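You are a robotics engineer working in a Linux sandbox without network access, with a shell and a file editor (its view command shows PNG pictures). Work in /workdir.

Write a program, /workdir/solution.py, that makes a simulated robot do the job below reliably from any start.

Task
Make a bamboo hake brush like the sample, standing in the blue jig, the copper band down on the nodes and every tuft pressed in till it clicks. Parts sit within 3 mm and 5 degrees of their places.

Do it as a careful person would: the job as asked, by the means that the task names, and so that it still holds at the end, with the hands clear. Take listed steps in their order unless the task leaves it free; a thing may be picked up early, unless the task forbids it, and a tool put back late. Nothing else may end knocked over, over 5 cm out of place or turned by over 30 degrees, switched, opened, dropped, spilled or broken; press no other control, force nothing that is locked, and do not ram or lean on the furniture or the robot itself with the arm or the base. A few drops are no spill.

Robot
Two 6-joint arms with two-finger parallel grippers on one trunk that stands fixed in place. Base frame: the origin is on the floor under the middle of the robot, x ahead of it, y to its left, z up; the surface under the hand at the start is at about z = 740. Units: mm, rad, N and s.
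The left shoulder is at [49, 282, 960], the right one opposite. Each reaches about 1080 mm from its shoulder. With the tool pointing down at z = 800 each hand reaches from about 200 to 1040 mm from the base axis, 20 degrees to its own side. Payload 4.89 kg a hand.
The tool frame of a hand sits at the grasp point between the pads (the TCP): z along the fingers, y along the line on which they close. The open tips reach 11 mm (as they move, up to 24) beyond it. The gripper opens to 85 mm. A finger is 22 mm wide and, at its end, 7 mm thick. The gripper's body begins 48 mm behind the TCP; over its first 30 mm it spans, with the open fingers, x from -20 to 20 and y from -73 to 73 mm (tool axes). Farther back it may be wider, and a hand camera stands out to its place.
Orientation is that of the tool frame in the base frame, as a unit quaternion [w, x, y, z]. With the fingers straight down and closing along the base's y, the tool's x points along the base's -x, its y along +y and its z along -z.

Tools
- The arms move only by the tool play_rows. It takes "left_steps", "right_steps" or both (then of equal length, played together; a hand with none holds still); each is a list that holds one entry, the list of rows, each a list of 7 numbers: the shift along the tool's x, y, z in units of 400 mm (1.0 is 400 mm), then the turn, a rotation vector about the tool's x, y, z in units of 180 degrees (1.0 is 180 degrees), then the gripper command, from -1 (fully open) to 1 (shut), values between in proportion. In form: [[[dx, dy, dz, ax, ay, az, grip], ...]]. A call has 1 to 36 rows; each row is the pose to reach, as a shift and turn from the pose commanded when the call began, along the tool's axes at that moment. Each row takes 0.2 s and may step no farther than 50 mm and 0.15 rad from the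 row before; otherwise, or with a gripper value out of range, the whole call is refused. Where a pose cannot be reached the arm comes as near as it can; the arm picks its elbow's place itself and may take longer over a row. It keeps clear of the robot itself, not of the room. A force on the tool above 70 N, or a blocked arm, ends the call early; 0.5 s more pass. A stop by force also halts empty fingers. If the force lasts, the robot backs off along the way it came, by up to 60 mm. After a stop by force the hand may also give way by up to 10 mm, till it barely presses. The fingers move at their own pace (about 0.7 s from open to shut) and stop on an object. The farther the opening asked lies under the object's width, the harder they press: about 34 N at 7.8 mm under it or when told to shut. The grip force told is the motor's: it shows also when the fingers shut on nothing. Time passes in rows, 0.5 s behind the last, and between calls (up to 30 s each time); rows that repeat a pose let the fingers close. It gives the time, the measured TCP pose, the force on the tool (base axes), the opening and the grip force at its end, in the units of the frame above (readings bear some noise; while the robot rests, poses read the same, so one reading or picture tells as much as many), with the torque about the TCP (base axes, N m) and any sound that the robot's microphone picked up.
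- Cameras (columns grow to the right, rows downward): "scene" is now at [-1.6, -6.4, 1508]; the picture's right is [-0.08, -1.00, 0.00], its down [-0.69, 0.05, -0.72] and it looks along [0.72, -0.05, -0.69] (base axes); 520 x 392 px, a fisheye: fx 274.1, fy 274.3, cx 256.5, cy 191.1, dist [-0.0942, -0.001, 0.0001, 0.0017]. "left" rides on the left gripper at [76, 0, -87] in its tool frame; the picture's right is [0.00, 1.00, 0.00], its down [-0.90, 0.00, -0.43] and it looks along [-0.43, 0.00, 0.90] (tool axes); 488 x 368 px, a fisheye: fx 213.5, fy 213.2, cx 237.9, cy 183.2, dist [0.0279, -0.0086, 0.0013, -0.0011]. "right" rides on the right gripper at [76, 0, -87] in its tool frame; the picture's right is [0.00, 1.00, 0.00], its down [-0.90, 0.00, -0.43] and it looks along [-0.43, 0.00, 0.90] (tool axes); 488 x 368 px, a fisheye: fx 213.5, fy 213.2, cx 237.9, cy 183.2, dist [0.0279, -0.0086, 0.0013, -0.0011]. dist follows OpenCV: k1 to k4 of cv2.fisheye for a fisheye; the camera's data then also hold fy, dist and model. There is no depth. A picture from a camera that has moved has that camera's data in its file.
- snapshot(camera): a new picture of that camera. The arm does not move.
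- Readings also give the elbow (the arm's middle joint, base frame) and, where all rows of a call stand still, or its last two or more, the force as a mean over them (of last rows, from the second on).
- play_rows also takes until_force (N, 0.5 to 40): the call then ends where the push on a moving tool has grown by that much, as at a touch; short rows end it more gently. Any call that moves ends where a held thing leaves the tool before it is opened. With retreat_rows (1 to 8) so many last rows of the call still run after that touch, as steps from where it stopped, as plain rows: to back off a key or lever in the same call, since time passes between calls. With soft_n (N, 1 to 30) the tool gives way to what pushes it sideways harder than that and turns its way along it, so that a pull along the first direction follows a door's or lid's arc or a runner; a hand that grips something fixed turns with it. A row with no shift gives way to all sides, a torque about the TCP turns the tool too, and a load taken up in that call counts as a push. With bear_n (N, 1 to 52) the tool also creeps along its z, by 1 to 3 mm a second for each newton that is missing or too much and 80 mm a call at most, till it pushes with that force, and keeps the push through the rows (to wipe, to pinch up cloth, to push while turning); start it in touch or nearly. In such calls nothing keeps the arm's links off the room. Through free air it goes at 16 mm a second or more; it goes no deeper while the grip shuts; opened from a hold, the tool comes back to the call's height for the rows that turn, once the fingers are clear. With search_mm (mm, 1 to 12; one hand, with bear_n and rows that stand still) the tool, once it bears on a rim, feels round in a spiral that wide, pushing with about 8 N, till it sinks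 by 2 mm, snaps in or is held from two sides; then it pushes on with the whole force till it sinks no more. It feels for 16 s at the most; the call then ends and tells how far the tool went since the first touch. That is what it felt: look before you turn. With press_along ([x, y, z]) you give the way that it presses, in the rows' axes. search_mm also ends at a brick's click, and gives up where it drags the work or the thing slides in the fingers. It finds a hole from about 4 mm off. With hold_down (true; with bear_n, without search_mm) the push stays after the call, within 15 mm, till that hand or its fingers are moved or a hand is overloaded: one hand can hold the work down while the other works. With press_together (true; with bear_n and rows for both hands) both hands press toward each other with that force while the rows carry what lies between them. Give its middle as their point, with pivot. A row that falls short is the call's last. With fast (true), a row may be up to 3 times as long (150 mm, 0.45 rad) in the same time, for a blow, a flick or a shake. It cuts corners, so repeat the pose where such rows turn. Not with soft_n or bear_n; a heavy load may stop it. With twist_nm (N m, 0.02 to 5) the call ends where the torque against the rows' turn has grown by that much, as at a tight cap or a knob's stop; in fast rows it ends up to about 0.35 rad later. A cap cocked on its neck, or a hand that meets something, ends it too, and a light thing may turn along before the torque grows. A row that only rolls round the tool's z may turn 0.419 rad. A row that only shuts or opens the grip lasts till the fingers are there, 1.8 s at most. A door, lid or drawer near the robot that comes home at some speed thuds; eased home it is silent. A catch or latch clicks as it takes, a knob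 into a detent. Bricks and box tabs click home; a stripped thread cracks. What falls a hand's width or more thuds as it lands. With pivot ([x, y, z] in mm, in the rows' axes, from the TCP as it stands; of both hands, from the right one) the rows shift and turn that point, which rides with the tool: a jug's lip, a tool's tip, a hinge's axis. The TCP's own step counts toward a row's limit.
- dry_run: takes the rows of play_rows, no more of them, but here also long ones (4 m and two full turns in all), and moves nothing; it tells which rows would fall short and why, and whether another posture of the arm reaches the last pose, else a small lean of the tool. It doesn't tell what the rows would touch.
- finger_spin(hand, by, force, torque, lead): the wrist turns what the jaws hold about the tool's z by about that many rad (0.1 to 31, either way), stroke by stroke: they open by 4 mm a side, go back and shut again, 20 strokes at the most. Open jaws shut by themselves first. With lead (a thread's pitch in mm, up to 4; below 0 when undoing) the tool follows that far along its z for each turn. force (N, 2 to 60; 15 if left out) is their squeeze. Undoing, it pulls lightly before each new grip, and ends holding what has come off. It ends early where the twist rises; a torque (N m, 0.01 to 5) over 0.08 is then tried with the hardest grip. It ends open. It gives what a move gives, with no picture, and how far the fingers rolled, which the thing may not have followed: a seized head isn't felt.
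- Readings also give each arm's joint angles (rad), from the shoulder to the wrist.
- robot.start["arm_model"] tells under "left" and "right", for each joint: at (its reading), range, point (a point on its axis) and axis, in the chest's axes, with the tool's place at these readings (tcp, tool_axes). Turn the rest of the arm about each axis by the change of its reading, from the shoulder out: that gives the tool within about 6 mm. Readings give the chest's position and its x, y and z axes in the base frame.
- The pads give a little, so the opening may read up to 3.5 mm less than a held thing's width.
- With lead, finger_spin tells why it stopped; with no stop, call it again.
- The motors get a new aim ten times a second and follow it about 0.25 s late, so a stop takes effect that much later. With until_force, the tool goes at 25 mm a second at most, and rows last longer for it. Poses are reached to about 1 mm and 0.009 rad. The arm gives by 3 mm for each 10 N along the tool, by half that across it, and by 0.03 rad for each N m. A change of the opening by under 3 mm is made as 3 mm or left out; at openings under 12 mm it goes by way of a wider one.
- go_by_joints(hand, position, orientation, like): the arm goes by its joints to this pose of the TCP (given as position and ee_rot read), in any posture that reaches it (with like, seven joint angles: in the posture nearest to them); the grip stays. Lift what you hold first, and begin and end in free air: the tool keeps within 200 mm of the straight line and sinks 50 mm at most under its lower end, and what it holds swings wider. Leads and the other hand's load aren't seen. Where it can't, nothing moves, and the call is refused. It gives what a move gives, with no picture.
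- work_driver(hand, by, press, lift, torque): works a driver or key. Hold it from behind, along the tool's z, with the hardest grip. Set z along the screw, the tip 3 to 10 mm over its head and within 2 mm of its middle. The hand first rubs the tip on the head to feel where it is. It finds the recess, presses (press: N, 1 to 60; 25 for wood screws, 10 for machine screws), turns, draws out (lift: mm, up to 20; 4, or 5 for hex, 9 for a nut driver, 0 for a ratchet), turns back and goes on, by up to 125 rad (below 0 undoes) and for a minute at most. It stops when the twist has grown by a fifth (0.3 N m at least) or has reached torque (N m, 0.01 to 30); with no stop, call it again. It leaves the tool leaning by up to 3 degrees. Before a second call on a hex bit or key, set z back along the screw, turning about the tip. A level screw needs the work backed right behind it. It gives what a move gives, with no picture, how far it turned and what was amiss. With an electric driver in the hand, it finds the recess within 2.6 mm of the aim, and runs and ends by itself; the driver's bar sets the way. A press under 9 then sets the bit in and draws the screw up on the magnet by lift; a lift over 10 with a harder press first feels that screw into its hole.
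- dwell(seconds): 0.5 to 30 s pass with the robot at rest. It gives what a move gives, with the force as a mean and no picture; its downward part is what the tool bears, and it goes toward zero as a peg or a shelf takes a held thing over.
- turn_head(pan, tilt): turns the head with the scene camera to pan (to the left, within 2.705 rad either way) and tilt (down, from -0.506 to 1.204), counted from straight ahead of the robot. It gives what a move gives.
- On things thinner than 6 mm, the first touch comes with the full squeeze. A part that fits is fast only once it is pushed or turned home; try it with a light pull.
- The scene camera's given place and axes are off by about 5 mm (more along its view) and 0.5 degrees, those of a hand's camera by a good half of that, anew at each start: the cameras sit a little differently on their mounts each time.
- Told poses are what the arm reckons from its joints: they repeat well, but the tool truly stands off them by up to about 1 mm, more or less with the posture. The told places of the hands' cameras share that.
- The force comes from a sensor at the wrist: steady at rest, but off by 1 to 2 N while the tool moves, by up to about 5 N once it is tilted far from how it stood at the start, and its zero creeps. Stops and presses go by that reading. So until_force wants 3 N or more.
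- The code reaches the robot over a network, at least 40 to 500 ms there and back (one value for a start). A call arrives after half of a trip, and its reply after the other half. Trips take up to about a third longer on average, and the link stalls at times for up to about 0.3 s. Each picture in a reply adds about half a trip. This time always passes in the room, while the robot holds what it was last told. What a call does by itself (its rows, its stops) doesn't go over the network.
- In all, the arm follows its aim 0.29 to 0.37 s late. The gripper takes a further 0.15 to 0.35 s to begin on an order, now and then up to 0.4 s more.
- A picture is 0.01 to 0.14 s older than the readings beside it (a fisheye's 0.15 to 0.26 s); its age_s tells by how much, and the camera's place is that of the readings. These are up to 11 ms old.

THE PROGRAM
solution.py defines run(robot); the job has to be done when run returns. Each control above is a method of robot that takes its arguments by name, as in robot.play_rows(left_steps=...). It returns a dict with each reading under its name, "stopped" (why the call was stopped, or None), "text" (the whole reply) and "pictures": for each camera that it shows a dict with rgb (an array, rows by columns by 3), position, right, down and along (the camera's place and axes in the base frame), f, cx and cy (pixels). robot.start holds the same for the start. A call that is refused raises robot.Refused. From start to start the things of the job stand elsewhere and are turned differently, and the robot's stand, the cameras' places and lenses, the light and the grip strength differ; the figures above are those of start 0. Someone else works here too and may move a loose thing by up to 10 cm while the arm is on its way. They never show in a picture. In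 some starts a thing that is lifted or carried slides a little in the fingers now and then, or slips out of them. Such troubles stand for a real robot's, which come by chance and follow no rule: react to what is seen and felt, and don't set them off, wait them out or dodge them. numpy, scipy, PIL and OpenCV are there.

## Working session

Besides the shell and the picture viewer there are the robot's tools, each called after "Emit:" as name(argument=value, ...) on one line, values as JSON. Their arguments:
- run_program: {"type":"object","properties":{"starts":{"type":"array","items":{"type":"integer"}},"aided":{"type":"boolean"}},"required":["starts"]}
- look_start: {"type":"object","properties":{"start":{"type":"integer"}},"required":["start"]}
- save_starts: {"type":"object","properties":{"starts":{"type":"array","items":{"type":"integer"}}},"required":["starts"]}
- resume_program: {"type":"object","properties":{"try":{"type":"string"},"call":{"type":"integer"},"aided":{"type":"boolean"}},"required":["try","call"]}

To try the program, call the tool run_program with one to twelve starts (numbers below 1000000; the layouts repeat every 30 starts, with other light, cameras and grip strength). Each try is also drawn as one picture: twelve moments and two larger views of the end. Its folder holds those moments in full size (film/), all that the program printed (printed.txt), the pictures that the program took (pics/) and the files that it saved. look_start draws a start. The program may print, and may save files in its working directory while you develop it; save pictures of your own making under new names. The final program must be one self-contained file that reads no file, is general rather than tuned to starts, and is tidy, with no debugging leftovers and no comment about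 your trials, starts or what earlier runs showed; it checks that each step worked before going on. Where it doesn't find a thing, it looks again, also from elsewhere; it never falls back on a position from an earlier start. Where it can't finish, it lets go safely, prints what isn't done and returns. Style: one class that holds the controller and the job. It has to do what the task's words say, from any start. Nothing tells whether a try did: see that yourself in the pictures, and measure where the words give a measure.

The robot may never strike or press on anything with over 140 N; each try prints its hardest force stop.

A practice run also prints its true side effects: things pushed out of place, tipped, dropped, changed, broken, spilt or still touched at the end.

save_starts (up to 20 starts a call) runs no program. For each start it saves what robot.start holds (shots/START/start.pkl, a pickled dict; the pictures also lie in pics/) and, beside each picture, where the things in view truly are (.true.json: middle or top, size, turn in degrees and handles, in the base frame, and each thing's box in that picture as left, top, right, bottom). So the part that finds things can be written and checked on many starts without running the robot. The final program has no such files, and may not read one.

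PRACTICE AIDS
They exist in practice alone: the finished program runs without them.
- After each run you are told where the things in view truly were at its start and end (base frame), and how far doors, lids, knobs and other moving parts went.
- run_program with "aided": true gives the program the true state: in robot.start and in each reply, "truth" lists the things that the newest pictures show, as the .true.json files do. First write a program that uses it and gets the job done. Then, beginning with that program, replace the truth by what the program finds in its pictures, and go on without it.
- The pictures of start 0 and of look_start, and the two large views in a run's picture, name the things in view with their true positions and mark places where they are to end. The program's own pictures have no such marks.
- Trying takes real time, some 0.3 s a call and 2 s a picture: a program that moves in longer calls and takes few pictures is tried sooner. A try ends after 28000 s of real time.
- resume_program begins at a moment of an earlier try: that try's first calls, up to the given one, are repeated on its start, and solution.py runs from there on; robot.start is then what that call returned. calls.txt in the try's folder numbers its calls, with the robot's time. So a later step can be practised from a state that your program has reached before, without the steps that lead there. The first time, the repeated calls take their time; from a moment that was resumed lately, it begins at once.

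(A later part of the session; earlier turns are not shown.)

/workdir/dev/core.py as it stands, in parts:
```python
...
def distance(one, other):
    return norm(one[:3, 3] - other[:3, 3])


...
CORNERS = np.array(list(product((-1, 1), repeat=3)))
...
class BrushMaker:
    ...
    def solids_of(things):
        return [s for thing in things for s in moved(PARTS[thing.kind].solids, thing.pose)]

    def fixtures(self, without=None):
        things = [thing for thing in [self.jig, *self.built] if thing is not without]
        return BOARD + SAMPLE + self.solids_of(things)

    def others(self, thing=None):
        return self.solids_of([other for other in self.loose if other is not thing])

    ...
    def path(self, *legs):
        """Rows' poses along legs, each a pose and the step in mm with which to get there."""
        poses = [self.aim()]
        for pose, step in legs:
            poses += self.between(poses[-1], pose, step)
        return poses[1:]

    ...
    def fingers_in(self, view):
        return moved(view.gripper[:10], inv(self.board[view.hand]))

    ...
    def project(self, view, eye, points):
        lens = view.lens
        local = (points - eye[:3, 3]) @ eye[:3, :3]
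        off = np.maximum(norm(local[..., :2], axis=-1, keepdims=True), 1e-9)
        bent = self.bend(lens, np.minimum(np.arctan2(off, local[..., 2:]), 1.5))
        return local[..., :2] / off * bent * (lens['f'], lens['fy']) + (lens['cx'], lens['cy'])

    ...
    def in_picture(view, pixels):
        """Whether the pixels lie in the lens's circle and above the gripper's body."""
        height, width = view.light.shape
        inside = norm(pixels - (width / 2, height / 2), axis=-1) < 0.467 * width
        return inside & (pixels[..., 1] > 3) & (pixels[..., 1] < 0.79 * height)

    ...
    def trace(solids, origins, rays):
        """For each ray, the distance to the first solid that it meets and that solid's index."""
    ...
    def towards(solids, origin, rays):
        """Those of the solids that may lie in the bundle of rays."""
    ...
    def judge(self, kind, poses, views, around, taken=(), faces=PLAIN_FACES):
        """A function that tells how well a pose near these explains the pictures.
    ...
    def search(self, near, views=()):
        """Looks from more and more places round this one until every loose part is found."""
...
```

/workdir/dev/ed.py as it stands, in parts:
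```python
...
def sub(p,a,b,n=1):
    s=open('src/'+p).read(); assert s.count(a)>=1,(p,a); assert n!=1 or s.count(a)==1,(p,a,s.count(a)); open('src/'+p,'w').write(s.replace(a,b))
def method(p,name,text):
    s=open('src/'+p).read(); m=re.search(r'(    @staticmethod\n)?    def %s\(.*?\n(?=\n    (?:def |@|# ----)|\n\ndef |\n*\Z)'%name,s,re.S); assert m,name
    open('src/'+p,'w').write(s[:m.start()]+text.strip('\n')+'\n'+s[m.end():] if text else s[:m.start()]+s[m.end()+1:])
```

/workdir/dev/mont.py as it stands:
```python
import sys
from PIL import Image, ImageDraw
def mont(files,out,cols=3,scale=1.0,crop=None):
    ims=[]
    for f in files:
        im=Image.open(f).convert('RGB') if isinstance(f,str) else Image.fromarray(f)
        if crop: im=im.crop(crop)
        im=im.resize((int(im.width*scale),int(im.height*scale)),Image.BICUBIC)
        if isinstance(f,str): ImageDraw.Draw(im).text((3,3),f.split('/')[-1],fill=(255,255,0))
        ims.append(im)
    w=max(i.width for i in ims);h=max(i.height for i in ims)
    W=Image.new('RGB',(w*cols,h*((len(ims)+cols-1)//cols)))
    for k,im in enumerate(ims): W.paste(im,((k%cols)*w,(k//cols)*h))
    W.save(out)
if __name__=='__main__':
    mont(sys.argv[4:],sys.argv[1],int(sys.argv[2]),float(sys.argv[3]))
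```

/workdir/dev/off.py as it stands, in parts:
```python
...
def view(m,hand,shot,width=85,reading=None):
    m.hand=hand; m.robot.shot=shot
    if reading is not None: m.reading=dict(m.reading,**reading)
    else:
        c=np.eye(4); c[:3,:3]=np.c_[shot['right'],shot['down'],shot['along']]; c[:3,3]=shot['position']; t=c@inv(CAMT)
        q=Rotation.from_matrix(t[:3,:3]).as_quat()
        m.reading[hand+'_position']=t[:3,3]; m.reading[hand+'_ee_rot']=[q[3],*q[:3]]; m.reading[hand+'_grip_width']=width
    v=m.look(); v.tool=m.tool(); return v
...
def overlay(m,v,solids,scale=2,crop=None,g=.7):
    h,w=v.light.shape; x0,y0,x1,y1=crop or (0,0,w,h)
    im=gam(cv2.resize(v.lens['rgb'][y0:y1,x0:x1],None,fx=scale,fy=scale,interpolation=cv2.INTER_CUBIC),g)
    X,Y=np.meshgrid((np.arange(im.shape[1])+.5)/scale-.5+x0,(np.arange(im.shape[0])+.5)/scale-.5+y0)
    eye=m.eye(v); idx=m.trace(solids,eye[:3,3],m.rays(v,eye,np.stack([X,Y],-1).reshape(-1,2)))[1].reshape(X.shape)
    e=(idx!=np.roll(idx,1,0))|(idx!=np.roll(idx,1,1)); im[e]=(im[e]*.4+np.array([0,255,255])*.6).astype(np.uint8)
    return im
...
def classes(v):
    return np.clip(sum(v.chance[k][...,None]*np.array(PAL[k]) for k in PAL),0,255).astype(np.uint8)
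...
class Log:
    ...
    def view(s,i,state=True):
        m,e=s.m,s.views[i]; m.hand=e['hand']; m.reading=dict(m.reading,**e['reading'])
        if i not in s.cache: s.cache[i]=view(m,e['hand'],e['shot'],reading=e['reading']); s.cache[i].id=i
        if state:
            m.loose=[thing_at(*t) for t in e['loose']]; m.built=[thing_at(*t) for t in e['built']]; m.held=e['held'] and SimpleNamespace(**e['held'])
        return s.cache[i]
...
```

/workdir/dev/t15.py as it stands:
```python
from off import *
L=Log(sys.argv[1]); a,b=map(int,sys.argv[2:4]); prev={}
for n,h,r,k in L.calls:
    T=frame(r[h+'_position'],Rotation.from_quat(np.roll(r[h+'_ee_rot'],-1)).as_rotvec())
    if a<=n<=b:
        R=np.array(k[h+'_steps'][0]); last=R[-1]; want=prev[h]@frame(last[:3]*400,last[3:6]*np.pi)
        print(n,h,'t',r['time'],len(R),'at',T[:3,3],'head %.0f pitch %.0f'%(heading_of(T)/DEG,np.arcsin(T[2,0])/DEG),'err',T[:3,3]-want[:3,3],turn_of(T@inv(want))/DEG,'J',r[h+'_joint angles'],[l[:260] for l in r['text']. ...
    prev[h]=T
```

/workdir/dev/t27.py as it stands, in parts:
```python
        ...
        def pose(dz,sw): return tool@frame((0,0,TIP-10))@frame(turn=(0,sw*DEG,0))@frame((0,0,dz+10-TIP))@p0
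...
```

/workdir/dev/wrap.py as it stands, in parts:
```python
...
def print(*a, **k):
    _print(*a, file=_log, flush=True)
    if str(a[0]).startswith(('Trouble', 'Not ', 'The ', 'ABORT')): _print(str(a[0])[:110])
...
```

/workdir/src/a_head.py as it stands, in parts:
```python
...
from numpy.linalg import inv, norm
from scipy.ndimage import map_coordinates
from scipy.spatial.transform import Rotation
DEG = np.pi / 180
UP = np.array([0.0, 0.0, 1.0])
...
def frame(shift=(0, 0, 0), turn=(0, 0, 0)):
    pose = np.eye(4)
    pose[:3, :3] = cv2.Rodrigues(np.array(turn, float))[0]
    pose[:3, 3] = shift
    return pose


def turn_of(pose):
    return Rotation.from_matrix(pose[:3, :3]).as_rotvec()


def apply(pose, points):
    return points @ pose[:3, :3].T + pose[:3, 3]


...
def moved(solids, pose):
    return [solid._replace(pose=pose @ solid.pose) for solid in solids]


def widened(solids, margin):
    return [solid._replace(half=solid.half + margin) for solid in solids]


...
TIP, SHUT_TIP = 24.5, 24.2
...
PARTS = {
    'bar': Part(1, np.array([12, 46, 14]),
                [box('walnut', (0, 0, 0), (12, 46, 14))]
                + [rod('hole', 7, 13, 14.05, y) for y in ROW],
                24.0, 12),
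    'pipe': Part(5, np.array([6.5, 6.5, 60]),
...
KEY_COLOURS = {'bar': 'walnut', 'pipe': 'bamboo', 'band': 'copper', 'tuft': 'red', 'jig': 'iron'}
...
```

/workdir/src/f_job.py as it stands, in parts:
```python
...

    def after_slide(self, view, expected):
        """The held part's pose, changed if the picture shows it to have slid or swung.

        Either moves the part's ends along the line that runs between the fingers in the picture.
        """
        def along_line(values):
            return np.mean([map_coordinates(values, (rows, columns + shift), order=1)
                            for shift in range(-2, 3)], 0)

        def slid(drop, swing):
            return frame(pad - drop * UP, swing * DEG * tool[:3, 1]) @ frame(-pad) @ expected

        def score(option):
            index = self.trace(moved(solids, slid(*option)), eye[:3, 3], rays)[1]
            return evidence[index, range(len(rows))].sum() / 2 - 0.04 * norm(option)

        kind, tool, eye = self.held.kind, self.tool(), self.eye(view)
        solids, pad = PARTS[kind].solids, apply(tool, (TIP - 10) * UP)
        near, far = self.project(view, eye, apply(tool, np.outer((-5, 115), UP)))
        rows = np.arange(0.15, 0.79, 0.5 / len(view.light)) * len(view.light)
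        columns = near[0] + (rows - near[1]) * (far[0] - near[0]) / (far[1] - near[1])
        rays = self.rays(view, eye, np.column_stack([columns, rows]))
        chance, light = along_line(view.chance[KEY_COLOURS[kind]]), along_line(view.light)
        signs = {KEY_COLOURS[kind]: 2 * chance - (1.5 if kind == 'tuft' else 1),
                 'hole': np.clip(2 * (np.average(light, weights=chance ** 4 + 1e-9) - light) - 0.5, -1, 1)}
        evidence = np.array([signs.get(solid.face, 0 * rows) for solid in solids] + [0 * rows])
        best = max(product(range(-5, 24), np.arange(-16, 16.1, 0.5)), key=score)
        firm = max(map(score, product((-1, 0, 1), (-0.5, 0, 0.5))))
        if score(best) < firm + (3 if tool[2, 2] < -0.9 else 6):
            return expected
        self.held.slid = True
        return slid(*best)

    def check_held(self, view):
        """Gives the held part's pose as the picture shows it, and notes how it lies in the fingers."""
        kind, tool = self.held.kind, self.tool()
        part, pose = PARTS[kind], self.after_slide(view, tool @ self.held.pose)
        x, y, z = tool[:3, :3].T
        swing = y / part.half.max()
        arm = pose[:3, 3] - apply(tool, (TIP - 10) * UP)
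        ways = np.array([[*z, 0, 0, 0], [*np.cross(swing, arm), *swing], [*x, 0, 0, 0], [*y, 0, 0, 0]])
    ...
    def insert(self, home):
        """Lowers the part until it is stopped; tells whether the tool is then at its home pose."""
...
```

```bash
cd /workdir; export OMP_NUM_THREADS=1 OPENBLAS_NUM_THREADS=1; cat dev/ed.py; python3 - <<'E'
import sys; sys.path.insert(0,'dev')
from ed import *
method('f_job.py','after_slide','''    def after_slide(self, view, expected):
        """The held part's pose, changed if the picture shows it to have slid or swung.

        Either moves the part's ends along the line that runs between the fingers in the picture.
        The new pose must fit better both by the colours on that line and by the edges across it.
        """
        def along_line(values):
            return np.mean([map_coordinates(values, (rows, columns + shift), order=1)
                            for shift in range(-2, 3)], 0)

        def slid(drop, swing):
            return frame(pad - drop * UP, swing * DEG * tool[:3, 1]) @ frame(-pad) @ expected

        def scores(option):
            index = self.trace(moved(solids, slid(*option)), eye[:3, 3], rays)[1]
            fit = evidence[index, range(len(rows))].sum() / 2 - 0.04 * norm(option)
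            return fit, fit - 6 * smooth[1:][np.diff(index) != 0].sum() * (kind != 'tuft')

        kind, tool, eye = self.held.kind, self.tool(), self.eye(view)
        key, solids, pad = KEY_COLOURS[kind], PARTS[kind].solids, apply(tool, (TIP - 10) * UP)
        near, far = self.project(view, eye, apply(tool, np.outer((-5, 115), UP)))
        rows = np.arange(0.15, 0.79, 0.5 / len(view.light)) * len(view.light)
        columns = near[0] + (rows - near[1]) * (far[0] - near[0]) / (far[1] - near[1])
        rays = self.rays(view, eye, np.column_stack([columns, rows]))

        alike = [solid for solid in self.fixtures() + self.others() if solid.face == key]
        telling = self.trace(widened(alike, 2), eye[:3, 3], rays)[1] < 0
        chance, light = along_line(view.chance[key]), along_line(view.light)
        darker = np.average(light, weights=chance ** 4 + 1e-9) - light
        signs = {key: np.minimum(2 * chance - (1.5 if kind == 'tuft' else 1), telling),
                 'hole': np.clip(2 * darker - 0.5, -0.3, 1)}
        evidence = np.array([signs.get(solid.face, 0 * rows) for solid in solids] + [0 * rows])
        slopes = [np.gradient(np.log(along_line(channel) + 8)) for channel in cv2.split(view.image)]
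        smooth = np.maximum(1 - maximum_filter1d(norm(slopes, axis=0), 3) / 0.07, 0)

        options = list(product(range(-5, 24), np.arange(-16, 16.1, 0.5)))
        table = np.array([scores(option) for option in options])
        firm = np.max([scores(option) for option in product((-1, 0, 1), (-0.5, 0, 0.5))], 0)
        if (table.max(0) < firm + (3 if tool[2, 2] < -0.9 else 6)).any():
            return expected
        self.held.slid = True
        return slid(*options[table[:, 1].argmax()])
''')
sub('a_head.py','from scipy.ndimage import map_coordinates','from scipy.ndimage import map_coordinates, maximum_filter1d')
E
cat > dev/t47.py <<'E'
from off import *
for a in sys.argv[1:]:
    r,ids=a.split('='); L=Log(r); m=L.m
    for i in map(int,ids.split(',')):
        v=L.view(i); p=m.held.pose.copy(); m.held.slid=False; t=time.process_time(); m.check_held(v); q=m.held.pose
        print(r,i,m.held.kind,m.held.slid,q[:3,3]-p[:3,3],turn_of(q@inv(p))/DEG,'%.2f'%(time.process_time()-t))
E
python3 dev/t47.py 18:5=31,37 18:9=43,53,58,61,71 18:15=23,51,62 17:14=36 17:5=16 17:6=22 18:28=40 13:13=25; python3 dev/t15.py 18:24 290 296; sed -n '/#209 /,/#222 /p' runs/018_start15/log.txt | cut -c1-180; grep -B8 -A3 "did not close" runs/018_start9/log.txt | cut -c1-200
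```

```text
import re,sys
def sub(p,a,b,n=1):
    s=open('src/'+p).read(); assert s.count(a)>=1,(p,a); assert n!=1 or s.count(a)==1,(p,a,s.count(a)); open('src/'+p,'w').write(s.replace(a,b))
def method(p,name,text):
    s=open('src/'+p).read(); m=re.search(r'(    @staticmethod\n)?    def %s\(.*?\n(?=\n    (?:def |@|# ----)|\n\ndef |\n*\Z)'%name,s,re.S); assert m,name
    open('src/'+p,'w').write(s[:m.start()]+text.strip('\n')+'\n'+s[m.end():] if text else s[:m.start()]+s[m.end()+1:])
18:5 31 pipe False [ 0.01 -0.02 -0.02] [0.   0.03 0.  ] 0.34
18:5 37 pipe False [-0.03 -0.03 -0.01] [ 0.   -0.01 -0.  ] 0.32
18:9 43 pipe False [-0.07  0.13  0.01] [ 0.   -0.03  0.  ] 0.35
18:9 53 pipe False [0.06 0.13 0.04] [-0.  0.  0.] 0.34
18:9 58 pipe False [ 0.   -0.14  0.01] [-0.   -0.01 -0.  ] 0.33
18:9 61 pipe False [ 0.02 -0.17  0.02] [ 0.   -0.01 -0.  ] 0.32
18:9 71 band True [0.25 0.52 3.03] [ 0. -1.  0.] 0.28
18:15 23 bar False [-1.22  0.94 -0.07] [-0.    0.01 -0.  ] 0.49
18:15 51 pipe False [-0.   -0.06 -0.  ] [0. 0. 0.] 0.32
18:15 62 band True [-0.34  0.01  8.96] [-0.   -0.53 -0.  ] 0.30
17:14 36 pipe False [0.01 0.04 0.01] [-0.   -0.01 -0.  ] 0.33
17:5 16 bar True [-0.79  0.17  3.92] [-0.   -0.14  0.  ] 0.52
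17:6 22 bar True [-0.12  0.72  2.94] [0.   2.32 0.  ] 0.52
18:28 40 band True [-4.95 -0.35 10.07] [-0. -8. -0.] 0.29
13:13 25 pipe True [ 4.22 -0.23 14.77] [-0.  6. -0.] 0.34
290 right t 611.2 36 at [ 824.7 -183.6  788.6] head -135 pitch 60 err [ 0.26 -0.56 30.72] [ 0. -0.  0.] J [-0.075, 1.023, 0.0, 1.644, 3.522, 0.852, 2.623] ["stopped in row 12 (right hand): the force on the tool changed by as much as was asked; the commanded pose now lies on the row's line, as far along as the tool got"]
291 right t 612.3 2 at [ 824.7 -183.6  788.6] head -135 pitch 60 err [0. 0. 0.] [-0.09 -0.04 -0.05] J [-0.075, 1.023, 0.0, 1.644, 3.522, 0.853, 2.623] []
292 right t 613.7 2 at [ 824.7 -183.6  788.6] head -135 pitch 60 err [0. 0. 0.] [-0. -0. -0.] J [-0.075, 1.023, 0.0, 1.644, 3.522, 0.853, 2.623] []
293 right t 619.0 29 at [ 829.  -140.9  856.5] head -29 pitch 31 err [ -7.33 -27.87  -0.16] [ -1.26  19.41 -68.87] J [0.093, 1.361, 0.0, 0.056, 0.962, 1.267, 0.525] []
295 right t 621.3 8 at [ 824.8 -144.2  961.7] head -0 pitch 1 err [-0.41 -0.69 -0.3 ] [ 0.11  0.57 -0.39] J [0.18, 0.833, 0.0, 0.845, 1.667, 1.567, 0.187] []
 462.8 #209     touch 3 True tool [-120.     -0.19   31.8 ] F [ 0.1 -0.   0. ]  | est-true [ 0.  -0.1 -4.3] yaw 90.0 tilt 1
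 465.4 #211   let go [-120.06    0.27    4.14] z[-0.  0.  1.] y-89.8  | est-true [ 0.  -0.1 -3.3] yaw 90.0 tilt 0 real 626
 465.4 #211 CHOOSE band [-120.06    0.27    7.5 ] z[0. 0. 1.] y-90.0 right head 90 pitch -0 open 39.0 final cpu 0.0
 468.2 #213   measure [64] moved [ 0.31 -1.38 -0.  ] [-119.75   -1.11    7.5 ] z[0. 0. 1.] y-90.7  | est-true [ 0.4 -1.5  0.1] yaw 90.0 tilt 0
 471.9 #215   measure [64, 65] moved [0. 0. 0.] [-119.75   -1.11    7.5 ] z[0. 0. 1.] y-90.7  | est-true [ 0.4 -1.5  0.1] yaw 90.0 tilt 0
Trouble: the band is not where it was.
 484.2 #220 stock False views [66, 67] cpu 0.3
         tuft [ -41.  -292.    31.5] z[0. 0. 1.] y90.0  | est-true [-2.1  0.4 -0.2] yaw -90.0 tilt 0
         tuft [ -41.  -340.    31.5] z[0. 0. 1.] y90.0  | est-true [-2.2  0.4 -0.2] yaw -90.0 tilt 0
         tuft [ -53.98 -377.74   24.5 ] z[0. 0. 1.] y90.0  | est-true [-2.3  0.7 -0.2] yaw -44.0 tilt 0
         tuft [ -72.75 -410.54   24.5 ] z[0. 0. 1.] y90.0  | est-true [-3.2  1.  -0.2] yaw 131.0 tilt 0
         tuft [-69.42 -82.33  24.5 ] z[0. 0. 1.] y90.0  | est-true [ 0.1  0.2 -0.2] yaw -7.0 tilt 0
 490.9 #223 stock True views [66, 67, 68] cpu 0.8
         tuft [ -41.  -292.    31.5] z[0. 0. 1.] y90.0  | est-true [-0.1 -1.2  0.1] yaw -90.0 tilt 0
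         tuft [ -41.  -340.    31.5] z[0. 0. 1.] y90.0  | est-true [ 0.1 -1.2  0.1] yaw -90.0 tilt 0
         tuft [ -53.98 -377.74   24.5 ] z[0. 0. 1.] y90.0  | est-true [ 0.2 -1.   0.1] yaw -44.0 tilt 0
         tuft [ -72.75 -410.54   24.5 ] z[0. 0. 1.] y90.0  | est-true [-0.5 -0.8  0.1] yaw 131.0 tilt 0
         tuft [-69.42 -81.83  24.5 ] z[0. 0. 1.] y90.0  | est-true [ 0.9 -1.1  0.1] yaw -7.0 tilt 0
         band [-119.66   -2.4     7.5 ] z[0. 0. 1.] y90.0  | est-true [ 0.4 -2.8  0.1] yaw 90.0 tilt 0
 490.9 #223 CHOOSE band [-119.66   -2.4     7.5 ] z[0. 0. 1.] y90.0 right head -90 pitch -0 open 39.0 final cpu 0.0
 496.0 #225   measure [69] moved [-0.58  1.01  0.  ] [-120.24   -1.39    7.5 ] z[0. 0. 1.] y89.9  | est-true [-0.1 -1.8  0.1] yaw 90.0 tilt 0
 499.6 #227   measure [69, 70] moved [1.03 0.05 0.  ] [-119.21   -1.34    7.5 ] z[0. 0. 1.] y90.3  | est-true [ 0.9 -1.7  0.1] yaw 90.0 tilt 0
 504.0 #229   picked True w 22.8 26.3  | est-true [-0.6 -1.8 -1. ] yaw 91.0 tilt 0
 507.4 #231   held 71  shift [-0.03  0.26 -0.01] turn [-0.   -0.04  0.  ] w 22.8  | est-true [ 0.4 -1.1 -0.8] yaw 91.0 tilt 0
 513.6 #232     touch 4 True tool [-0.06  0.73 -0.09] F [-0.1  0.   0.8]  | est-true [ 0.7 -1.  -1. ] yaw 91.0 tilt 0
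 516.3 #234   let go [-0.36  1.11 96.41] z[ 0. -0.  1.] y90.3  | est-true [-0.3 -1.  -1. ] yaw 90.0 tilt 1 real 688
 519.1 #236   remeasure 72 band share 0.49 top [ -0.48   0.41 104.  ] moved [-0.12 -0.7   0.  ]  | est-true [-0.4 -1.7 -0.9] yaw 90.0 tilt 1
 519.1 #236 CHOOSE tuft [-69.42 -81.83  24.5 ] z[0. 0. 1.] y90.0 right head 90 pitch -0 open 29.5 final cpu 0.3
 527.0 #238   measure [73] moved [-0.36 -0.16  0.  ] [-69.79 -81.99  24.5 ] z[0. 0. 1.] y90.0  | est-true [ 0.6 -1.3  0.1] yaw -7.0 tilt 0
 529.2 #240   measure [73, 74] moved [-0.97  0.13  0.  ] [-70.76 -81.86  24.5 ] z[0. 0. 1.] y90.0  | est-true [-0.4 -1.1  0.1] yaw -7.0 tilt 0
 534.0 #242   picked True w 13.2 25.7  | est-true [-0.  -1.1 -0.9] yaw -7.0 tilt 0
 537.4 #244   held 75  shift [ 0.06 -0.01  0.1 ] turn [-0.   -0.15  0.  ] w 13.2  | est-true [-0.5 -1.2  0. ] yaw -7.0 tilt 0
 537.4 #244   remeasure 75 pipe share 0.48 top [ -0.31  34.41 138.  ] moved [-0.19  0.38 -0.  ]  | est-true [-0.3 -1.2 -0.4] yaw -135.0 tilt 0
 542.1 #245     touch 4 True tool [-0.44  0.14  1.11] F [0.  0.  0.8]  | est-true [ 0.2 -1.6 -0.8] yaw -7.0 tilt 0
 542.1 #246     ['heard: snap']
 544.7 #246     touch 17 True tool [  0.5   34.66 178.  ] F [0.1 0.5 1.8]  | est-true [-0.4 -1.  -0.6] yaw -9.0 tilt 1
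 547.4 #248   let go [  0.62  35.01 152.81] z[-0. -0.  1.] y90.2  | est-true [ 1.6  1.  -1.6] yaw -9.0 tilt 0 real 728
 547.4 #248 CHOOSE tuft [ -41.  -292.    31.5] z[0. 0. 1.] y90.0 right head 90 pitch -0 open 29.5 final cpu 0.2
 552.0 #250   measure [76] moved [-0.41  0.35  0.  ] [ -41.41 -291.65   31.5 ] z[0. 0. 1.] y90.0  | est-true [-0.5 -0.8  0.1] yaw -90.0 tilt 0
 553.9 #252   measure [76, 77] moved [ 0.01 -0.06  0.  ] [ -41.4  -291.71   31.5 ] z[0. 0. 1.] y90.0  | est-true [-0.5 -0.9  0.1] yaw -90.0 tilt 0
 558.8 #254   picked True w 13.5 25.6  | est-true [ 0.3 -0.9 -0.9] yaw -90.0 tilt 1
 563.0 #256   held 78  shift [-0.01  0.29  0.01] turn [ 0.   -0.11  0.  ] w 14.1  | est-true [-0.2 -0.8 -0.9] yaw -108.0 tilt 1
 563.0 #256   remeasure 78 pipe share 0.58 top [ -0.32  17.24 138.  ] moved [ 0.16  0.31 -0.  ]  | est-true [-0.4 -0.9 -0.4] yaw -90.0 tilt 0
 567.9 #257     touch 4 True tool [-0.34  0.32  0.59] F [0.1 0.5 0.8]  | est-true [-0.7 -0.5 -1.3] yaw -108.0 tilt 0
 567.9 #258     !!SLID tuft [-0.74  0.41 -2.7 ] tilt 0 w 14.1 25.5 touch
 567.9 #258     ['heard: snap']
 570.4 #258     touch 17 False tool [ -0.15  17.66 174.  ] F [-0.2  0.2 16.7]  | est-true [-0.2 -1.2 -4. ] yaw -106.0 tilt 0
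 573.5 #260   let go [ -0.26  17.82 149.39] z[-0.01 -0.    1.  ] y90.3  | est-true [-0.2 -0.2 -5. ] yaw -106.0 tilt 0 real 766
 573.5 #260 CHOOSE tuft [ -41.  -340.    31.5] z[0. 0. 1.] y90.0 right head 90 pitch -0 open 29.5 final cpu 0.2
 578.3 #262   measure [79] moved [-0.17  0.54  0.  ] [ -41.17 -339.46   31.5 ] z[0. 0. 1.] y90.0  | est-true [-0.1 -0.6  0.1] yaw -90.0 tilt 0
 580.1 #264   measure [79, 80] moved [-0.12 -0.36  0.  ] [ -41.29 -339.82   31.5 ] z[0. 0. 1.] y90.0  | est-true [-0.2 -1.   0.1] yaw -90.0 tilt 0
 584.7 #266   picked True w 14.1 25.7  | est-true [ 0.6 -1.  -0.8] yaw -90.0 tilt 1
 584.7 #266   test drop tuft row 8 of 18 [ -40.83 -339.65  201.9 ]
 584.7 #267     ['heard: thud']
 588.4 #269     !!SLID tuft [ 55.04  33.64 183.78] tilt 121 w 0.0 21.0 
Trouble: the part slipped out of the fingers.
 596.5 #273 stock True views [81, 82] cpu 0.4
         tuft [ -72.25 -411.04   24.5 ] z[0. 0. 1.] y90.0  | est-true [ 0.  -1.3  0.1] yaw 131.0 tilt 0
         tuft [ -53.98 -377.74   24.5 ] z[0. 0. 1.] y90.0  | est-true [ 0.2 -1.   0.1] yaw -44.0 tilt 0
         tuft [ -70.54 -352.71   17.24] z[-0.83  0.28 -0.48] y161.5  | est-true [-0.4 -1.  -1.2] yaw 55.0 tilt 121
 596.5 #273 CHOOSE tuft [ -53.98 -377.74   24.5 ] z[0. 0. 1.] y90.0 right head 90 pitch -0 open 29.5 final cpu 0.2
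 601.0 #275   measure [83] moved [ 0.41 -0.05  0.  ] [ -53.57 -377.79   24.5 ] z[0. 0. 1.] y90.0  | est-true [ 0.6 -1.   0.1] yaw -44.0 tilt 0
 602.9 #277   measure [83, 84] moved [-0.55  0.48  0.  ] [ -54.12 -377.32   24.5 ] z[0. 0. 1.] y90.0  | est-true [ 0.1 -0.5  0.1] yaw -44.0 tilt 0
 607.5 #279   picked True w 14.1 25.0  | est-true [-0.  -0.6  0.1] yaw -44.0 tilt 0
 612.0 #281   held 85  shift [0.03 0.1  0.01] turn [0.   0.06 0.  ] w 14.1  | est-true [-0.1 -0.5  0.1] yaw -45.0 tilt 0
 612.0 #281   remeasure 85 pipe share 0.63 top [ -0.55   0.64 138.  ] moved [-0.35  0.38 -0.  ]  | est-true [-0.3 -0.7 -0.4] yaw -90.0 tilt 0
 616.8 #282     touch 4 True tool [-0.61  0.5   1.49] F [0.5 0.1 1. ]  | est-true [-0.  -0.9 -0.4] yaw -45.0 tilt 0
 616.8 #283     !!SLID tuft [ 0.53 -0.2  -2.6 ] tilt 0 w 14.1 25.2 touch
 616.8 #283     ['heard: snap']
 619.3 #283     touch 17 False tool [ -0.29   1.46 176.3 ] F [ 0.1  0.1 16.8]  | est-true [-0.2 -0.4 -3. ] yaw -45.0 tilt 0
 622.4 #285   let go [ -0.32   1.67 150.39] z[-0. -0.  1.] y90.0  | est-true [-0.2  0.6 -4. ] yaw -45.0 tilt 0 real 823
 622.4 #285 CHOOSE tuft [ -72.25 -411.04   24.5 ] z[0. 0. 1.] y90.0 right head 90 pitch -0 open 29.5 final cpu 0.1
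 627.3 #287   measure [86] moved [-0.45  0.31  0.  ] [ -72.7  -410.73   24.5 ] z[0. 0. 1.] y90.0  | est-true [-0.4 -1.   0.1] yaw 131.0 tilt 0
 629.1 #289   measure [86, 87] moved [ 0.1  -0.01  0.  ] [ -72.6  -410.73   24.5 ] z[0. 0. 1.] y90.0  | est-true [-0.3 -1.   0.1] yaw 131.0 tilt 0
 633.9 #291   picked True w 14.1 25.5  | est-true [ 0.4 -1.1 -1. ] yaw 131.0 tilt 1
 638.4 #293   held 88  shift [-0.07  0.16 -0.03] turn [ 0.   -0.12 -0.  ] w 14.1  | est-true [-0.4 -0.9 -0.6] yaw 131.0 tilt 1
 638.4 #293   remeasure 88 pipe share 0.59 top [ -0.56 -15.62 138.  ] moved [-0.08  0.56 -0.  ]  | est-true [-0.4 -1.  -0.4] yaw -71.0 tilt 0
 643.3 #294     touch 4 True tool [-0.41  0.59  1.03] F [ 0.2 -0.   1.1]  | est-true [ 0.2 -1.  -0.9] yaw 131.0 tilt 1
 643.3 #295     !!SLID tuft [ 0.4  -0.5  -1.99] tilt 1 w 14.1 25.7 touch
 643.3 #295     ['heard: snap']
 645.8 #295     touch 17 True tool [ -0.34 -15.24 176.4 ] F [ 0.6 -0.1  0.6]  | est-true [-0.3 -0.6 -2.9] yaw 133.0 tilt 1
 648.5 #297   let go [ -0.43 -14.57 151.53] z[-0. -0.  1.] y90.0  | est-true [-0.3  0.4 -2.9] yaw 133.0 tilt 0 real 856
 648.5 #297 CHOOSE tuft [ -70.54 -352.71   17.24] z[-0.83  0.28 -0.48] y161.5 right head -19 pitch -9 open 29.6 to [-100.  -385.     6.8] z[-0.71  0.71 -0.  ] y-48.2 head -45 pitch
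 654.8 #299   measure [89] moved [0.22 0.82 0.  ] [ -70.32 -351.89   17.24] z[-0.84  0.24 -0.48] y164.3  | est-true [-0.2 -0.2 -1.2] yaw 54.0 tilt 121
 658.3 #301   measure [89, 90] moved [ 0.26 -0.08  0.54] [ -70.06 -351.98   17.78] z[-0.83  0.23 -0.5 ] y164.6  | est-true [ 0.1 -0.2 -0.6] yaw 54.0 tilt 121
 663.0 #303   picked True w 14.1 25.3  | est-true [ 0.1 -0.2 -0.6] yaw 50.0 tilt 120
 666.4 #305   held 91  shift [-0.19  0.14 -0.27] turn [ 0.   -0.31 -0.  ] w 14.1  | est-true [ 0.7  0.  -1. ] yaw 45.0 tilt 90
 670.2 #306     touch 3 True tool [-106.   -379.13   28.1 ] F [ 0.8  0.7 -2.1]  | est-true [ 0.8  0.2 -0.5] yaw 45.0 tilt 90
 672.9 #308   let go [ -99.41 -385.49    6.88] z[-0.71  0.71 -0.01] y137.3  | est-true [-0.2  0.2 -0.5] yaw 47.0 tilt 88 real 885
 672.9 #308 CHOOSE tuft [ -99.41 -385.49    6.8 ] z[-0.71  0.71 -0.  ] y-48.2 right head -45 pitch -45 open 29.6 to [-100.  -420.    24.5] z[-0.  0.  1.] y-0.0 head -0 pitch 45 cpu
 676.1 #310   measure [92] moved [ 0.3  -0.36 -0.  ] [ -99.11 -385.85    6.8 ] z[-0.7   0.72 -0.  ] y-49.0  | est-true [ 0.1 -0.2 -0.6] yaw 47.0 tilt 88
 681.1 #312   measure [92, 93] moved [-0.25 -0.21  0.  ] [ -99.36 -386.06    6.8 ] z[-0.72  0.7  -0.  ] y-47.4  | est-true [-0.1 -0.4 -0.6] yaw 47.0 tilt 88
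 685.8 #314   picked True w 14.1 26.0  | est-true [ 0.7 -0.5 -0.4] yaw 49.0 tilt 88
 690.8 #316   held 94  shift [-0.08 -0.01 -0.04] turn [-0.   -0.09 -0.  ] w 14.1  | est-true [-0.4 -0.2 -0.4] yaw 136.0 tilt 2
 694.5 #317     touch 3 True tool [ -80.22 -420.01   45.1 ] F [ 1.6 -0.8 -2.5]  | est-true [-0.4 -0.5 -0.5] yaw 136.0 tilt 2
 697.2 #319   let go [ -99.7  -420.16   24.92] z[-0.  0.  1.] y0.2  | est-true [ 0.6 -0.5  0.5] yaw 136.0 tilt 0 real 917
 697.2 #319 CHOOSE tuft [ -99.7  -420.16   24.5 ] z[-0.  0.  1.] y-0.0 right head 90 pitch -0 open 29.5 final cpu 0.1
 702.6 #321   measure [95] moved [-0.12 -0.2  -0.  ] [ -99.82 -420.37   24.5 ] z[-0.  0.  1.] y-0.0  | est-true [ 0.5 -0.7  0.1] yaw 136.0 tilt 0
 704.5 #323   measure [95, 96] moved [-0.27 -0.32  0.  ] [-100.09 -420.68   24.5 ] z[-0.  0.  1.] y-0.0  | est-true [ 0.2 -1.   0.1] yaw 136.0 tilt 0
 709.3 #325   picked True w 14.1 25.9  | est-true [-0.1 -1.  -0.8] yaw 135.0 tilt 1
 713.9 #327   held 97  shift [-0.05  0.06 -0.01] turn [-0.   -0.12 -0.  ] w 14.1  | est-true [ 0.4 -1.6 -0.3] yaw 135.0 tilt 1
 713.9 #327   remeasure 97 pipe share 0.84 top [ -0.42 -32.31 138.  ] moved [ 0.05  0.17 -0.  ]  | est-true [-0.2 -0.7 -0.4] yaw -71.0 tilt 0
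 718.5 #328     touch 4 True tool [-0.62  0.64  1.11] F [ 0.3 -0.4  0.9]  | est-true [ 0.1 -0.8 -0.8] yaw 135.0 tilt 1
 718.5 #329     !!SLID tuft [-0.01 -0.55 -3.49] tilt 0 w 14.1 25.8 touch
 718.5 #329     ['heard: snap']
 721.1 #329     touch 17 False tool [ -0.69 -31.74 174.  ] F [-0.1 -0.4 16.2]  | est-true [-0.4 -0.8 -4.3] yaw 135.0 tilt 0
 724.0 #331   let go [ -0.57 -31.71 149.11] z[-0.01 -0.01  1.  ] y0.2  | est-true [ 0.6 -0.8 -5.3] yaw 135.0 tilt 0 real 950
 727.4 #333   remeasure 98 tuft share 0.64 top [ -0.26  33.18 178.  ] moved [-0.88 -1.83  0.  ]  | est-true [ 0.7 -0.9 -0.9] yaw -9.0 tilt 0
 727.4 #333   remeasure 98 tuft share 0.50 top [ -0.62  17.09 178.  ] moved [-0.36 -0.73  0.  ]  | est-true [-0.6  0.  -0.9] yaw -106.0 tilt 0
 727.4 #333   remeasure 98 tuft share 0.51 top [  0.67   0.74 178.  ] moved [ 0.99 -0.93  0.  ]  | est-true [ 1.8 -0.3 -0.9] yaw -45.0 tilt 0
 727.4 #333   remeasure 98 tuft share 0.54 top [ -0.5  -15.94 178.  ] moved [-0.07 -1.37  0.  ]  | est-true [ 0.6 -0.  -0.9] yaw 133.0 tilt 0
 727.4 #333   remeasure 98 tuft share 0.65 top [ -0.58 -31.85 178.  ] moved [-0.   -0.14  0.  ]  | est-true [ 0.6 -0.9 -0.9] yaw 135.0 tilt 0
The brush is made.
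 731.5 #334 end, real 956
 742.3 #313     ['heard: thud']
 746.1 #315     !!SLID tuft [ 11.93 -24.23 208.4 ] tilt 88 w 0.0 30.7 
Trouble: the part slipped out of the fingers.
 754.9 #319 stock True views [96, 97] cpu 0.5
         tuft [ -40.79 -382.44    6.8 ] z[ 0.94 -0.34  0.  ] y160.3  | est-true [-1.8 -0.4 -0.2] yaw 69.0 tilt 88
 754.9 #319 CHOOSE tuft [ -40.79 -382.44    6.8 ] z[ 0.94 -0.34  0.  ] y160.3 right head -20 pitch 45 open 23.6 to [ -40.  -420.    24.5] z[ 0. -0.  1.] y180.0 head -0 pitch -45 cpu 0.1
 758.8 #321   measure [98] moved [1.17 0.66 0.  ] [ -39.61 -381.78    6.8 ] z[ 0.94 -0.33  0.  ] y160.9  | est-true [-0.6  0.3 -0.2] yaw 69.0 tilt 88
 763.8 #323   measure [98, 99] moved [-0.11 -0.38  0.  ] [ -39.73 -382.17    6.8 ] z[ 0.95 -0.32  0.  ] y161.5  | est-true [-0.7 -0.1 -0.2] yaw 69.0 tilt 88
Trouble: the fingers did not close on the tuft.
 779.2 #330 stock True views [100, 101] cpu 0.1
         tuft [ -46.53 -388.33    6.8 ] z[1. 0. 0.] y-179.8  | est-true [-0.5 -0.2 -0.2] yaw 92.0 tilt 88
 779.2 #330 CHOOSE tuft [ -46.53 -388.33    6.8 ] z[1. 0. 0.] y-179.8 right head -90 pitch -0 open 65.0 to [ -40.  -420.     6.8] z[ 1. -0.  0.] y180.0 head -90 pitch -0 cpu 0.4
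```

```bash
cd /workdir; export OMP_NUM_THREADS=1 OPENBLAS_NUM_THREADS=1; cat dev/t39.py; cat > dev/t48.py <<'E'
from off import *
ims=[]
for a in sys.argv[1:]:
    r,ids=a.split('='); L=Log(r); m=L.m
    for i in map(int,ids.split(',')):
        v=L.view(i); crop=(130,40,350,290)
        im=overlay(m,v,m.solids_of(m.loose+m.built),2,crop); c=cv2.resize(classes(v)[crop[1]:crop[3],crop[0]:crop[2]],None,fx=2,fy=2,interpolation=cv2.INTER_NEAREST)
        cv2.putText(im,f'{r} {i}',(3,14),0,.5,(255,255,255)); ims.append(np.vstack([im,c]))
cv2.imwrite('v/a.png',np.hstack(ims)[...,::-1])
E
python3 dev/t48.py 18:15=64,65,72 18:9=99; python3 dev/t15.py 18:9 322 327
cat > dev/t49.py <<'E'
import re,glob,numpy as np,collections
D=collections.defaultdict(list)
for f in sorted(glob.glob('runs/01[5-8]*/log.txt')):
    for l in open(f):
        m=re.search(r'remeasure (\d+) (\w+) share ([\d.]+)',l)
        if m: D[m[2]].append((float(m[3]),f[5:-8],m[1]))
for k,v in D.items(): v.sort(); print(k,len(v),v[:7],np.median([x[0] for x in v]))
E
python3 dev/t49.py
```

```text
from off import *
ims=[]
for a in sys.argv[1:]:
    r,ids=a.split('='); L=Log(r); m=L.m
    for i in map(int,ids.split(',')):
        v=L.view(i); im=overlay(m,v,m.solids_of(m.loose),1,(100,0,388,300)); cv2.putText(im,f'{r} {i}',(3,14),0,.5,(255,255,255)); ims.append(np.vstack([im,classes(v)[:300,100:388]]))
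cv2.imwrite('v/a.png',np.hstack(ims)[...,::-1])
322 right t 763.8 13 at [ 694.4 -459.3  813.4] head -19 pitch 45 err [ 0.11  0.47 -0.1 ] [ 0.   -0.03  0.03] J [-0.29, 0.981, 0.0, 0.956, 1.155, 1.534, 0.031] []
324 right t 767.4 10 at [ 694.8 -459.4  775.4] head -19 pitch 45 err [ 0.24 -0.19 -0.07] [-0.04 -0.04 -0.06] J [-0.286, 1.025, 0.0, 0.976, 1.216, 1.538, 0.028] []
325 right t 769.1 2 at [ 695.5 -459.7  776.2] head -19 pitch 45 err [ 0.7 -0.3  0.8] [ 0. -0. -0.] J [-0.286, 1.026, 0.0, 0.972, 1.213, 1.538, 0.028] ['stopped in row 2 (right hand): the held thing left the tool; the commanded pose is now the measured one']
326 right t 771.1 2 at [ 695.5 -459.6  776.2] head -19 pitch 45 err [0.  0.1 0. ] [ 0. -0. -0.] J [-0.286, 1.025, 0.0, 0.972, 1.215, 1.538, 0.028] []
327 right t 776.2 17 at [ 823.4 -466.2  962. ] head -0 pitch -0 err [-0.53 -0.53  0.  ] [-0.   -0.11 -0.07] J [-0.237, 0.688, 0.0, 1.1, 1.789, 1.571, -0.23] []
jig 33 [(0.89, '017_start12', '22'), (0.89, '017_start17', '16'), (0.89, '018_start15', '30'), (0.9, '017_start3', '21'), (0.9, '018_start22', '17'), (0.9, '018_start24', '16'), (0.91, '016_start120', '32')] 0.93
bar 187 [(0.38, '018_start22', '37'), (0.46, '018_start5', '64'), (0.47, '016_start139', '44'), (0.48, '018_start23', '43'), (0.5, '016_start130', '36'), (0.51, '017_start12', '38'), (0.51, '018_start15', '58')] 0.81
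pipe 280 [(0.34, '016_start130', '47'), (0.44, '016_start121', '40'), (0.44, '016_start130', '44'), (0.44, '018_start21', '59'), (0.45, '017_start6', '58'), (0.47, '018_start22', '49'), (0.48, '016_start121', '46')] 0.72
band 28 [(0.44, '016_start138', '43'), (0.49, '018_start15', '72'), (0.56, '017_start20', '41'), (0.63, '016_start128', '43'), (0.7, '018_start27', '57'), (0.71, '016_start122', '44'), (0.71, '016_start131', '37')] 0.755
tuft 140 [(0.45, '016_start131', '53'), (0.46, '016_start120', '69'), (0.47, '017_start20', '61'), (0.48, '017_start3', '82'), (0.48, '018_start23', '78'), (0.48, '018_start9', '111'), (0.49, '016_start133', '53')] 0.585
```

View /workdir/v/a.png

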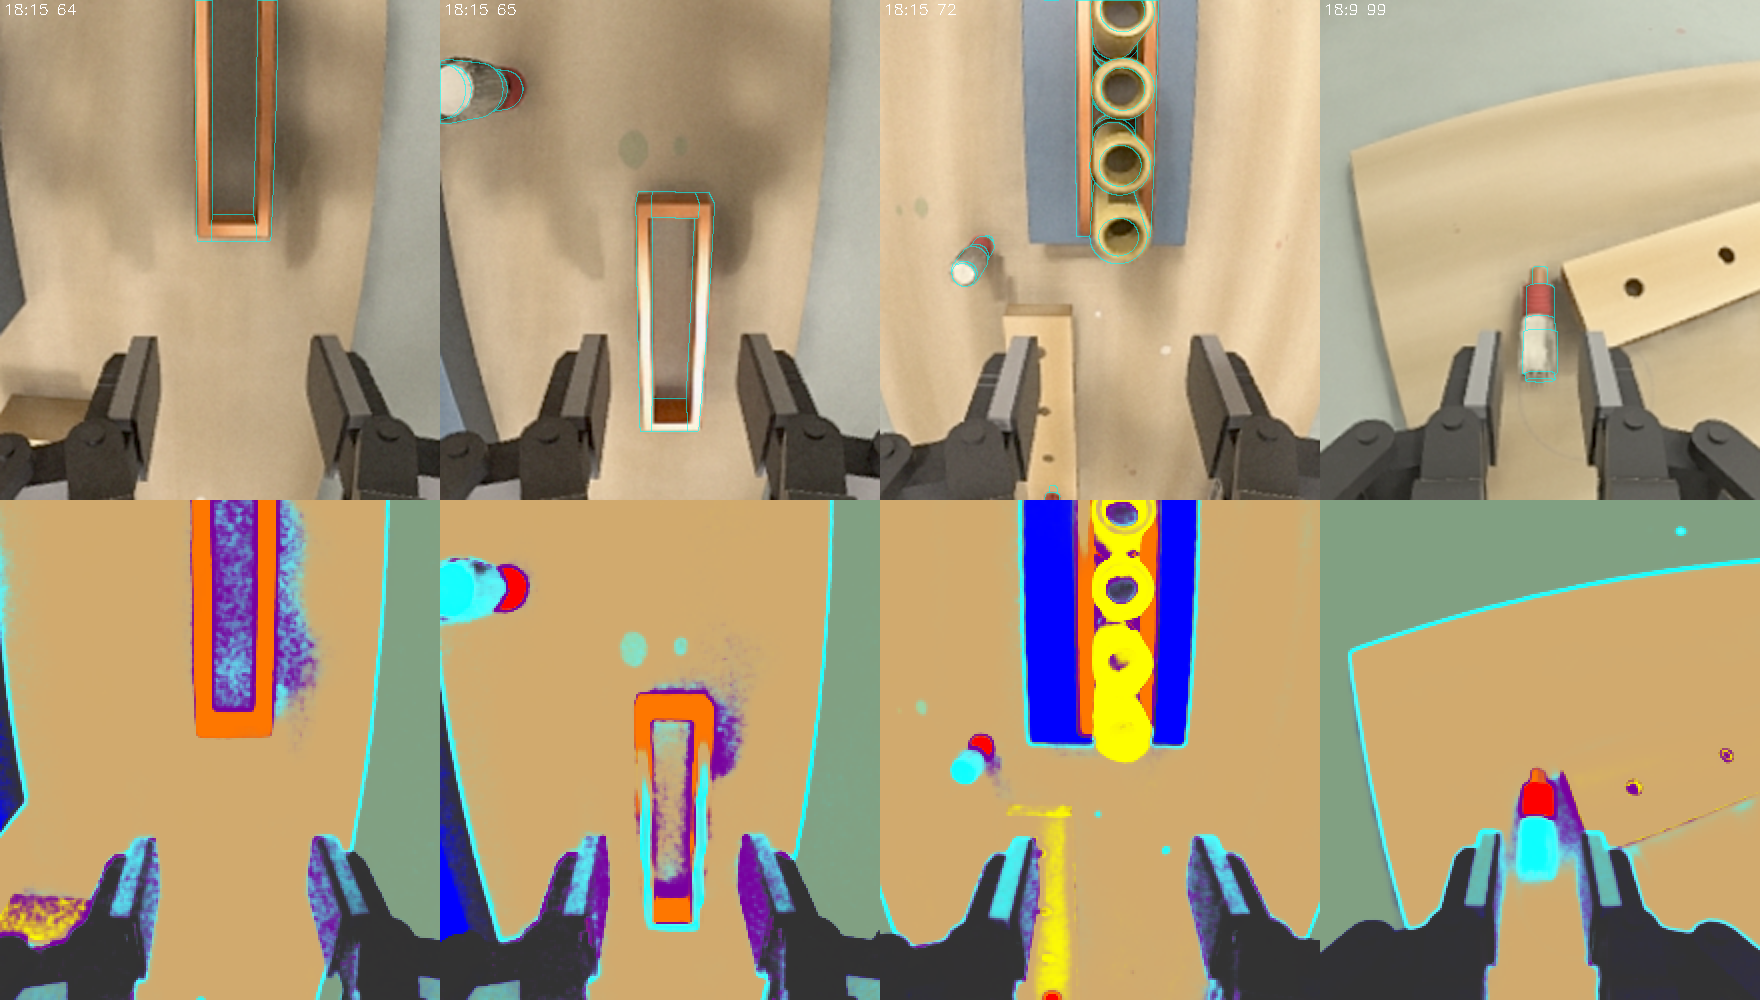

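```bash
cd /workdir; export OMP_NUM_THREADS=1 OPENBLAS_NUM_THREADS=1; cat > dev/t50.py <<'E'
# shares of all measure views; pixels of the band
from off import *
from multiprocessing import Pool
def one(d):
    run='%d:%s'%(int(d[5:8]),d.split('start')[1])
    if not os.path.exists(d+'/log.pkl'): return []
    L=Log(run); m=L.m; out=[]
    for e in L.events:
        if e[0] not in('measure','remeasure'): continue
        kind=e[1]; i=e[4][-1] if e[0]=='measure' else e[4]
        if e[0]=='remeasure' and L.views[i]['by']=='hover': continue
        if kind not in sys.argv[1]: continue
        v=L.view(i); pool=m.loose if e[0]=='measure' else m.built
        if not pool: continue
        th=min(pool,key=lambda t:distance(t.pose,e[2])); around=m.fixtures(th)+m.others(th)
        sh=m.judge(kind,[e[3]],[v],around)(e[3])
        eye=m.eye(v); px=np.mgrid[0:488,0:290].reshape(2,-1).T; o=m.project(v,eye,apply(e[3],CORNERS*PARTS[kind].half)); px=px[(px>o.min(0)-3).all(1)&(px<o.max(0)+3).all(1)]; px=px[m.in_picture(v,px)]
        rays=m.rays(v,eye,px); d0=m.trace(widened(moved(PARTS[kind].solids,e[3]),-.5),eye[:3,3],rays)[0]; d1=m.trace(m.towards(around+m.fingers_in(v),eye[:3,3],rays),eye[:3,3],rays)[0]
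        p=px[d0<d1]; logs=np.log(v.image+2); tone=np.dstack([-np.diff(logs),np.log(v.image.mean(-1)+2)])-m.wood[v.hand]
        out.append(dict(run=run,id=i,what=e[0],n=len(e[4]) if e[0]=='measure' else 0,kind=kind,share=sh[1],tone=tone[p[:,1],p[:,0]],rgb=v.image[p[:,1],p[:,0]],ch=v.chance[KEY_COLOURS[kind]][p[:,1],p[:,0]],rest=tone[:290:6,60:430:6].reshape(-1,3),restrgb=v.image[:290:6,60:430:6].reshape(-1,3)))
    return out
if __name__=='__main__':
    R=sum(Pool(2).map(one,sorted(sum([glob.glob('runs/%03d_start*'%int(a)) for a in sys.argv[2:]],[])),1),[]); pickle.dump(R,open('dev/t50.pkl','wb'))
    for k in PARTS:
      for n in (0,1,2):
        r=sorted([x for x in R if x['kind']==k and x['n']==n],key=lambda x:x['share'])
        if r: print(k,n,len(r),'median %.2f'%np.median([x['share'] for x in r]),[(x['run'],x['id'],round(float(x['share']),2)) for x in r[:9]])
E
time python3 dev/t50.py band,bar,pipe,tuft 13 14 15 16 17 18
```

```text
bar 0 50 median 0.89 [('13:3', 16, 0.82), ('16:120', 33, 0.82), ('17:3', 22, 0.83), ('16:146', 29, 0.83), ('17:5', 22, 0.83), ('16:131', 17, 0.83), ('13:5', 16, 0.83), ('14:20', 17, 0.84), ('18:22', 18, 0.84)]
bar 1 93 median 0.93 [('16:139', 18, 0.7), ('16:139', 19, 0.78), ('16:120', 30, 0.78), ('18:27', 20, 0.79), ('16:120', 24, 0.8), ('17:3', 17, 0.8), ('17:5', 19, 0.8), ('17:3', 14, 0.82), ('17:4', 17, 0.82)]
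bar 2 80 median 0.94 [('18:15', 29, 0.62), ('14:29', 14, 0.73), ('16:139', 20, 0.75), ('17:6', 26, 0.76), ('17:3', 18, 0.8), ('17:3', 20, 0.83), ('13:3', 14, 0.84), ('16:120', 25, 0.87), ('17:5', 15, 0.88)]
pipe 0 225 median 0.86 [('13:5', 32, 0.47), ('18:5', 65, 0.49), ('13:6', 38, 0.52), ('18:27', 53, 0.53), ('18:21', 48, 0.54), ('16:136', 33, 0.54), ('13:14', 32, 0.55), ('14:25', 71, 0.55), ('17:3', 62, 0.56)]
pipe 1 328 median 0.91 [('17:17', 64, 0.0), ('17:17', 97, 0.1), ('17:17', 170, 0.13), ('17:5', 45, 0.19), ('17:17', 160, 0.2), ('17:5', 60, 0.2), ('17:17', 107, 0.22), ('17:5', 51, 0.23), ('17:5', 54, 0.24)]
pipe 2 298 median 0.91 [('17:3', 44, 0.67), ('18:5', 47, 0.77), ('14:23', 18, 0.78), ('18:21', 37, 0.79), ('18:23', 20, 0.8), ('18:23', 42, 0.8), ('18:21', 31, 0.81), ('17:6', 49, 0.81), ('18:21', 34, 0.81)]
band 0 28 median 0.76 [('16:138', 43, 0.44), ('18:15', 72, 0.51), ('17:20', 41, 0.56), ('16:128', 43, 0.63), ('18:24', 52, 0.67), ('18:23', 52, 0.67), ('16:130', 41, 0.68), ('18:28', 53, 0.7), ('18:22', 42, 0.71)]
band 1 59 median 0.92 [('18:15', 69, 0.59), ('16:138', 40, 0.69), ('13:12', 41, 0.74), ('16:133', 34, 0.76), ('18:28', 38, 0.78), ('18:9', 47, 0.79), ('18:5', 70, 0.81), ('13:9', 37, 0.81), ('17:12', 40, 0.81)]
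band 2 59 median 0.91 [('18:15', 65, 0.41), ('18:9', 74, 0.75), ('16:130', 39, 0.81), ('13:12', 42, 0.84), ('14:22', 41, 0.84), ('17:12', 41, 0.84), ('13:11', 34, 0.85), ('18:22', 40, 0.86), ('16:121', 35, 0.86)]
tuft 0 140 median 0.59 [('16:131', 53, 0.45), ('16:120', 69, 0.46), ('17:20', 61, 0.47), ('16:136', 53, 0.48), ('17:3', 82, 0.48), ('18:23', 78, 0.48), ('16:133', 53, 0.48), ('18:9', 111, 0.48), ('18:25', 73, 0.49)]
tuft 1 325 median 0.79 [('14:27', 43, 0.0), ('14:27', 25, 0.0), ('14:27', 50, 0.0), ('14:27', 58, 0.0), ('14:27', 31, 0.0), ('14:27', 17, 0.07), ('14:21', 15, 0.49), ('14:21', 14, 0.5), ('14:20', 52, 0.55)]
tuft 2 308 median 0.75 [('17:6', 74, 0.38), ('14:25', 90, 0.42), ('17:6', 84, 0.51), ('16:122', 49, 0.54), ('16:130', 46, 0.57), ('14:29', 51, 0.58), ('18:21', 61, 0.59), ('18:28', 58, 0.59), ('14:20', 53, 0.6)]
real	1m32.493s
user	2m25.126s
sys	0m5.876s
```

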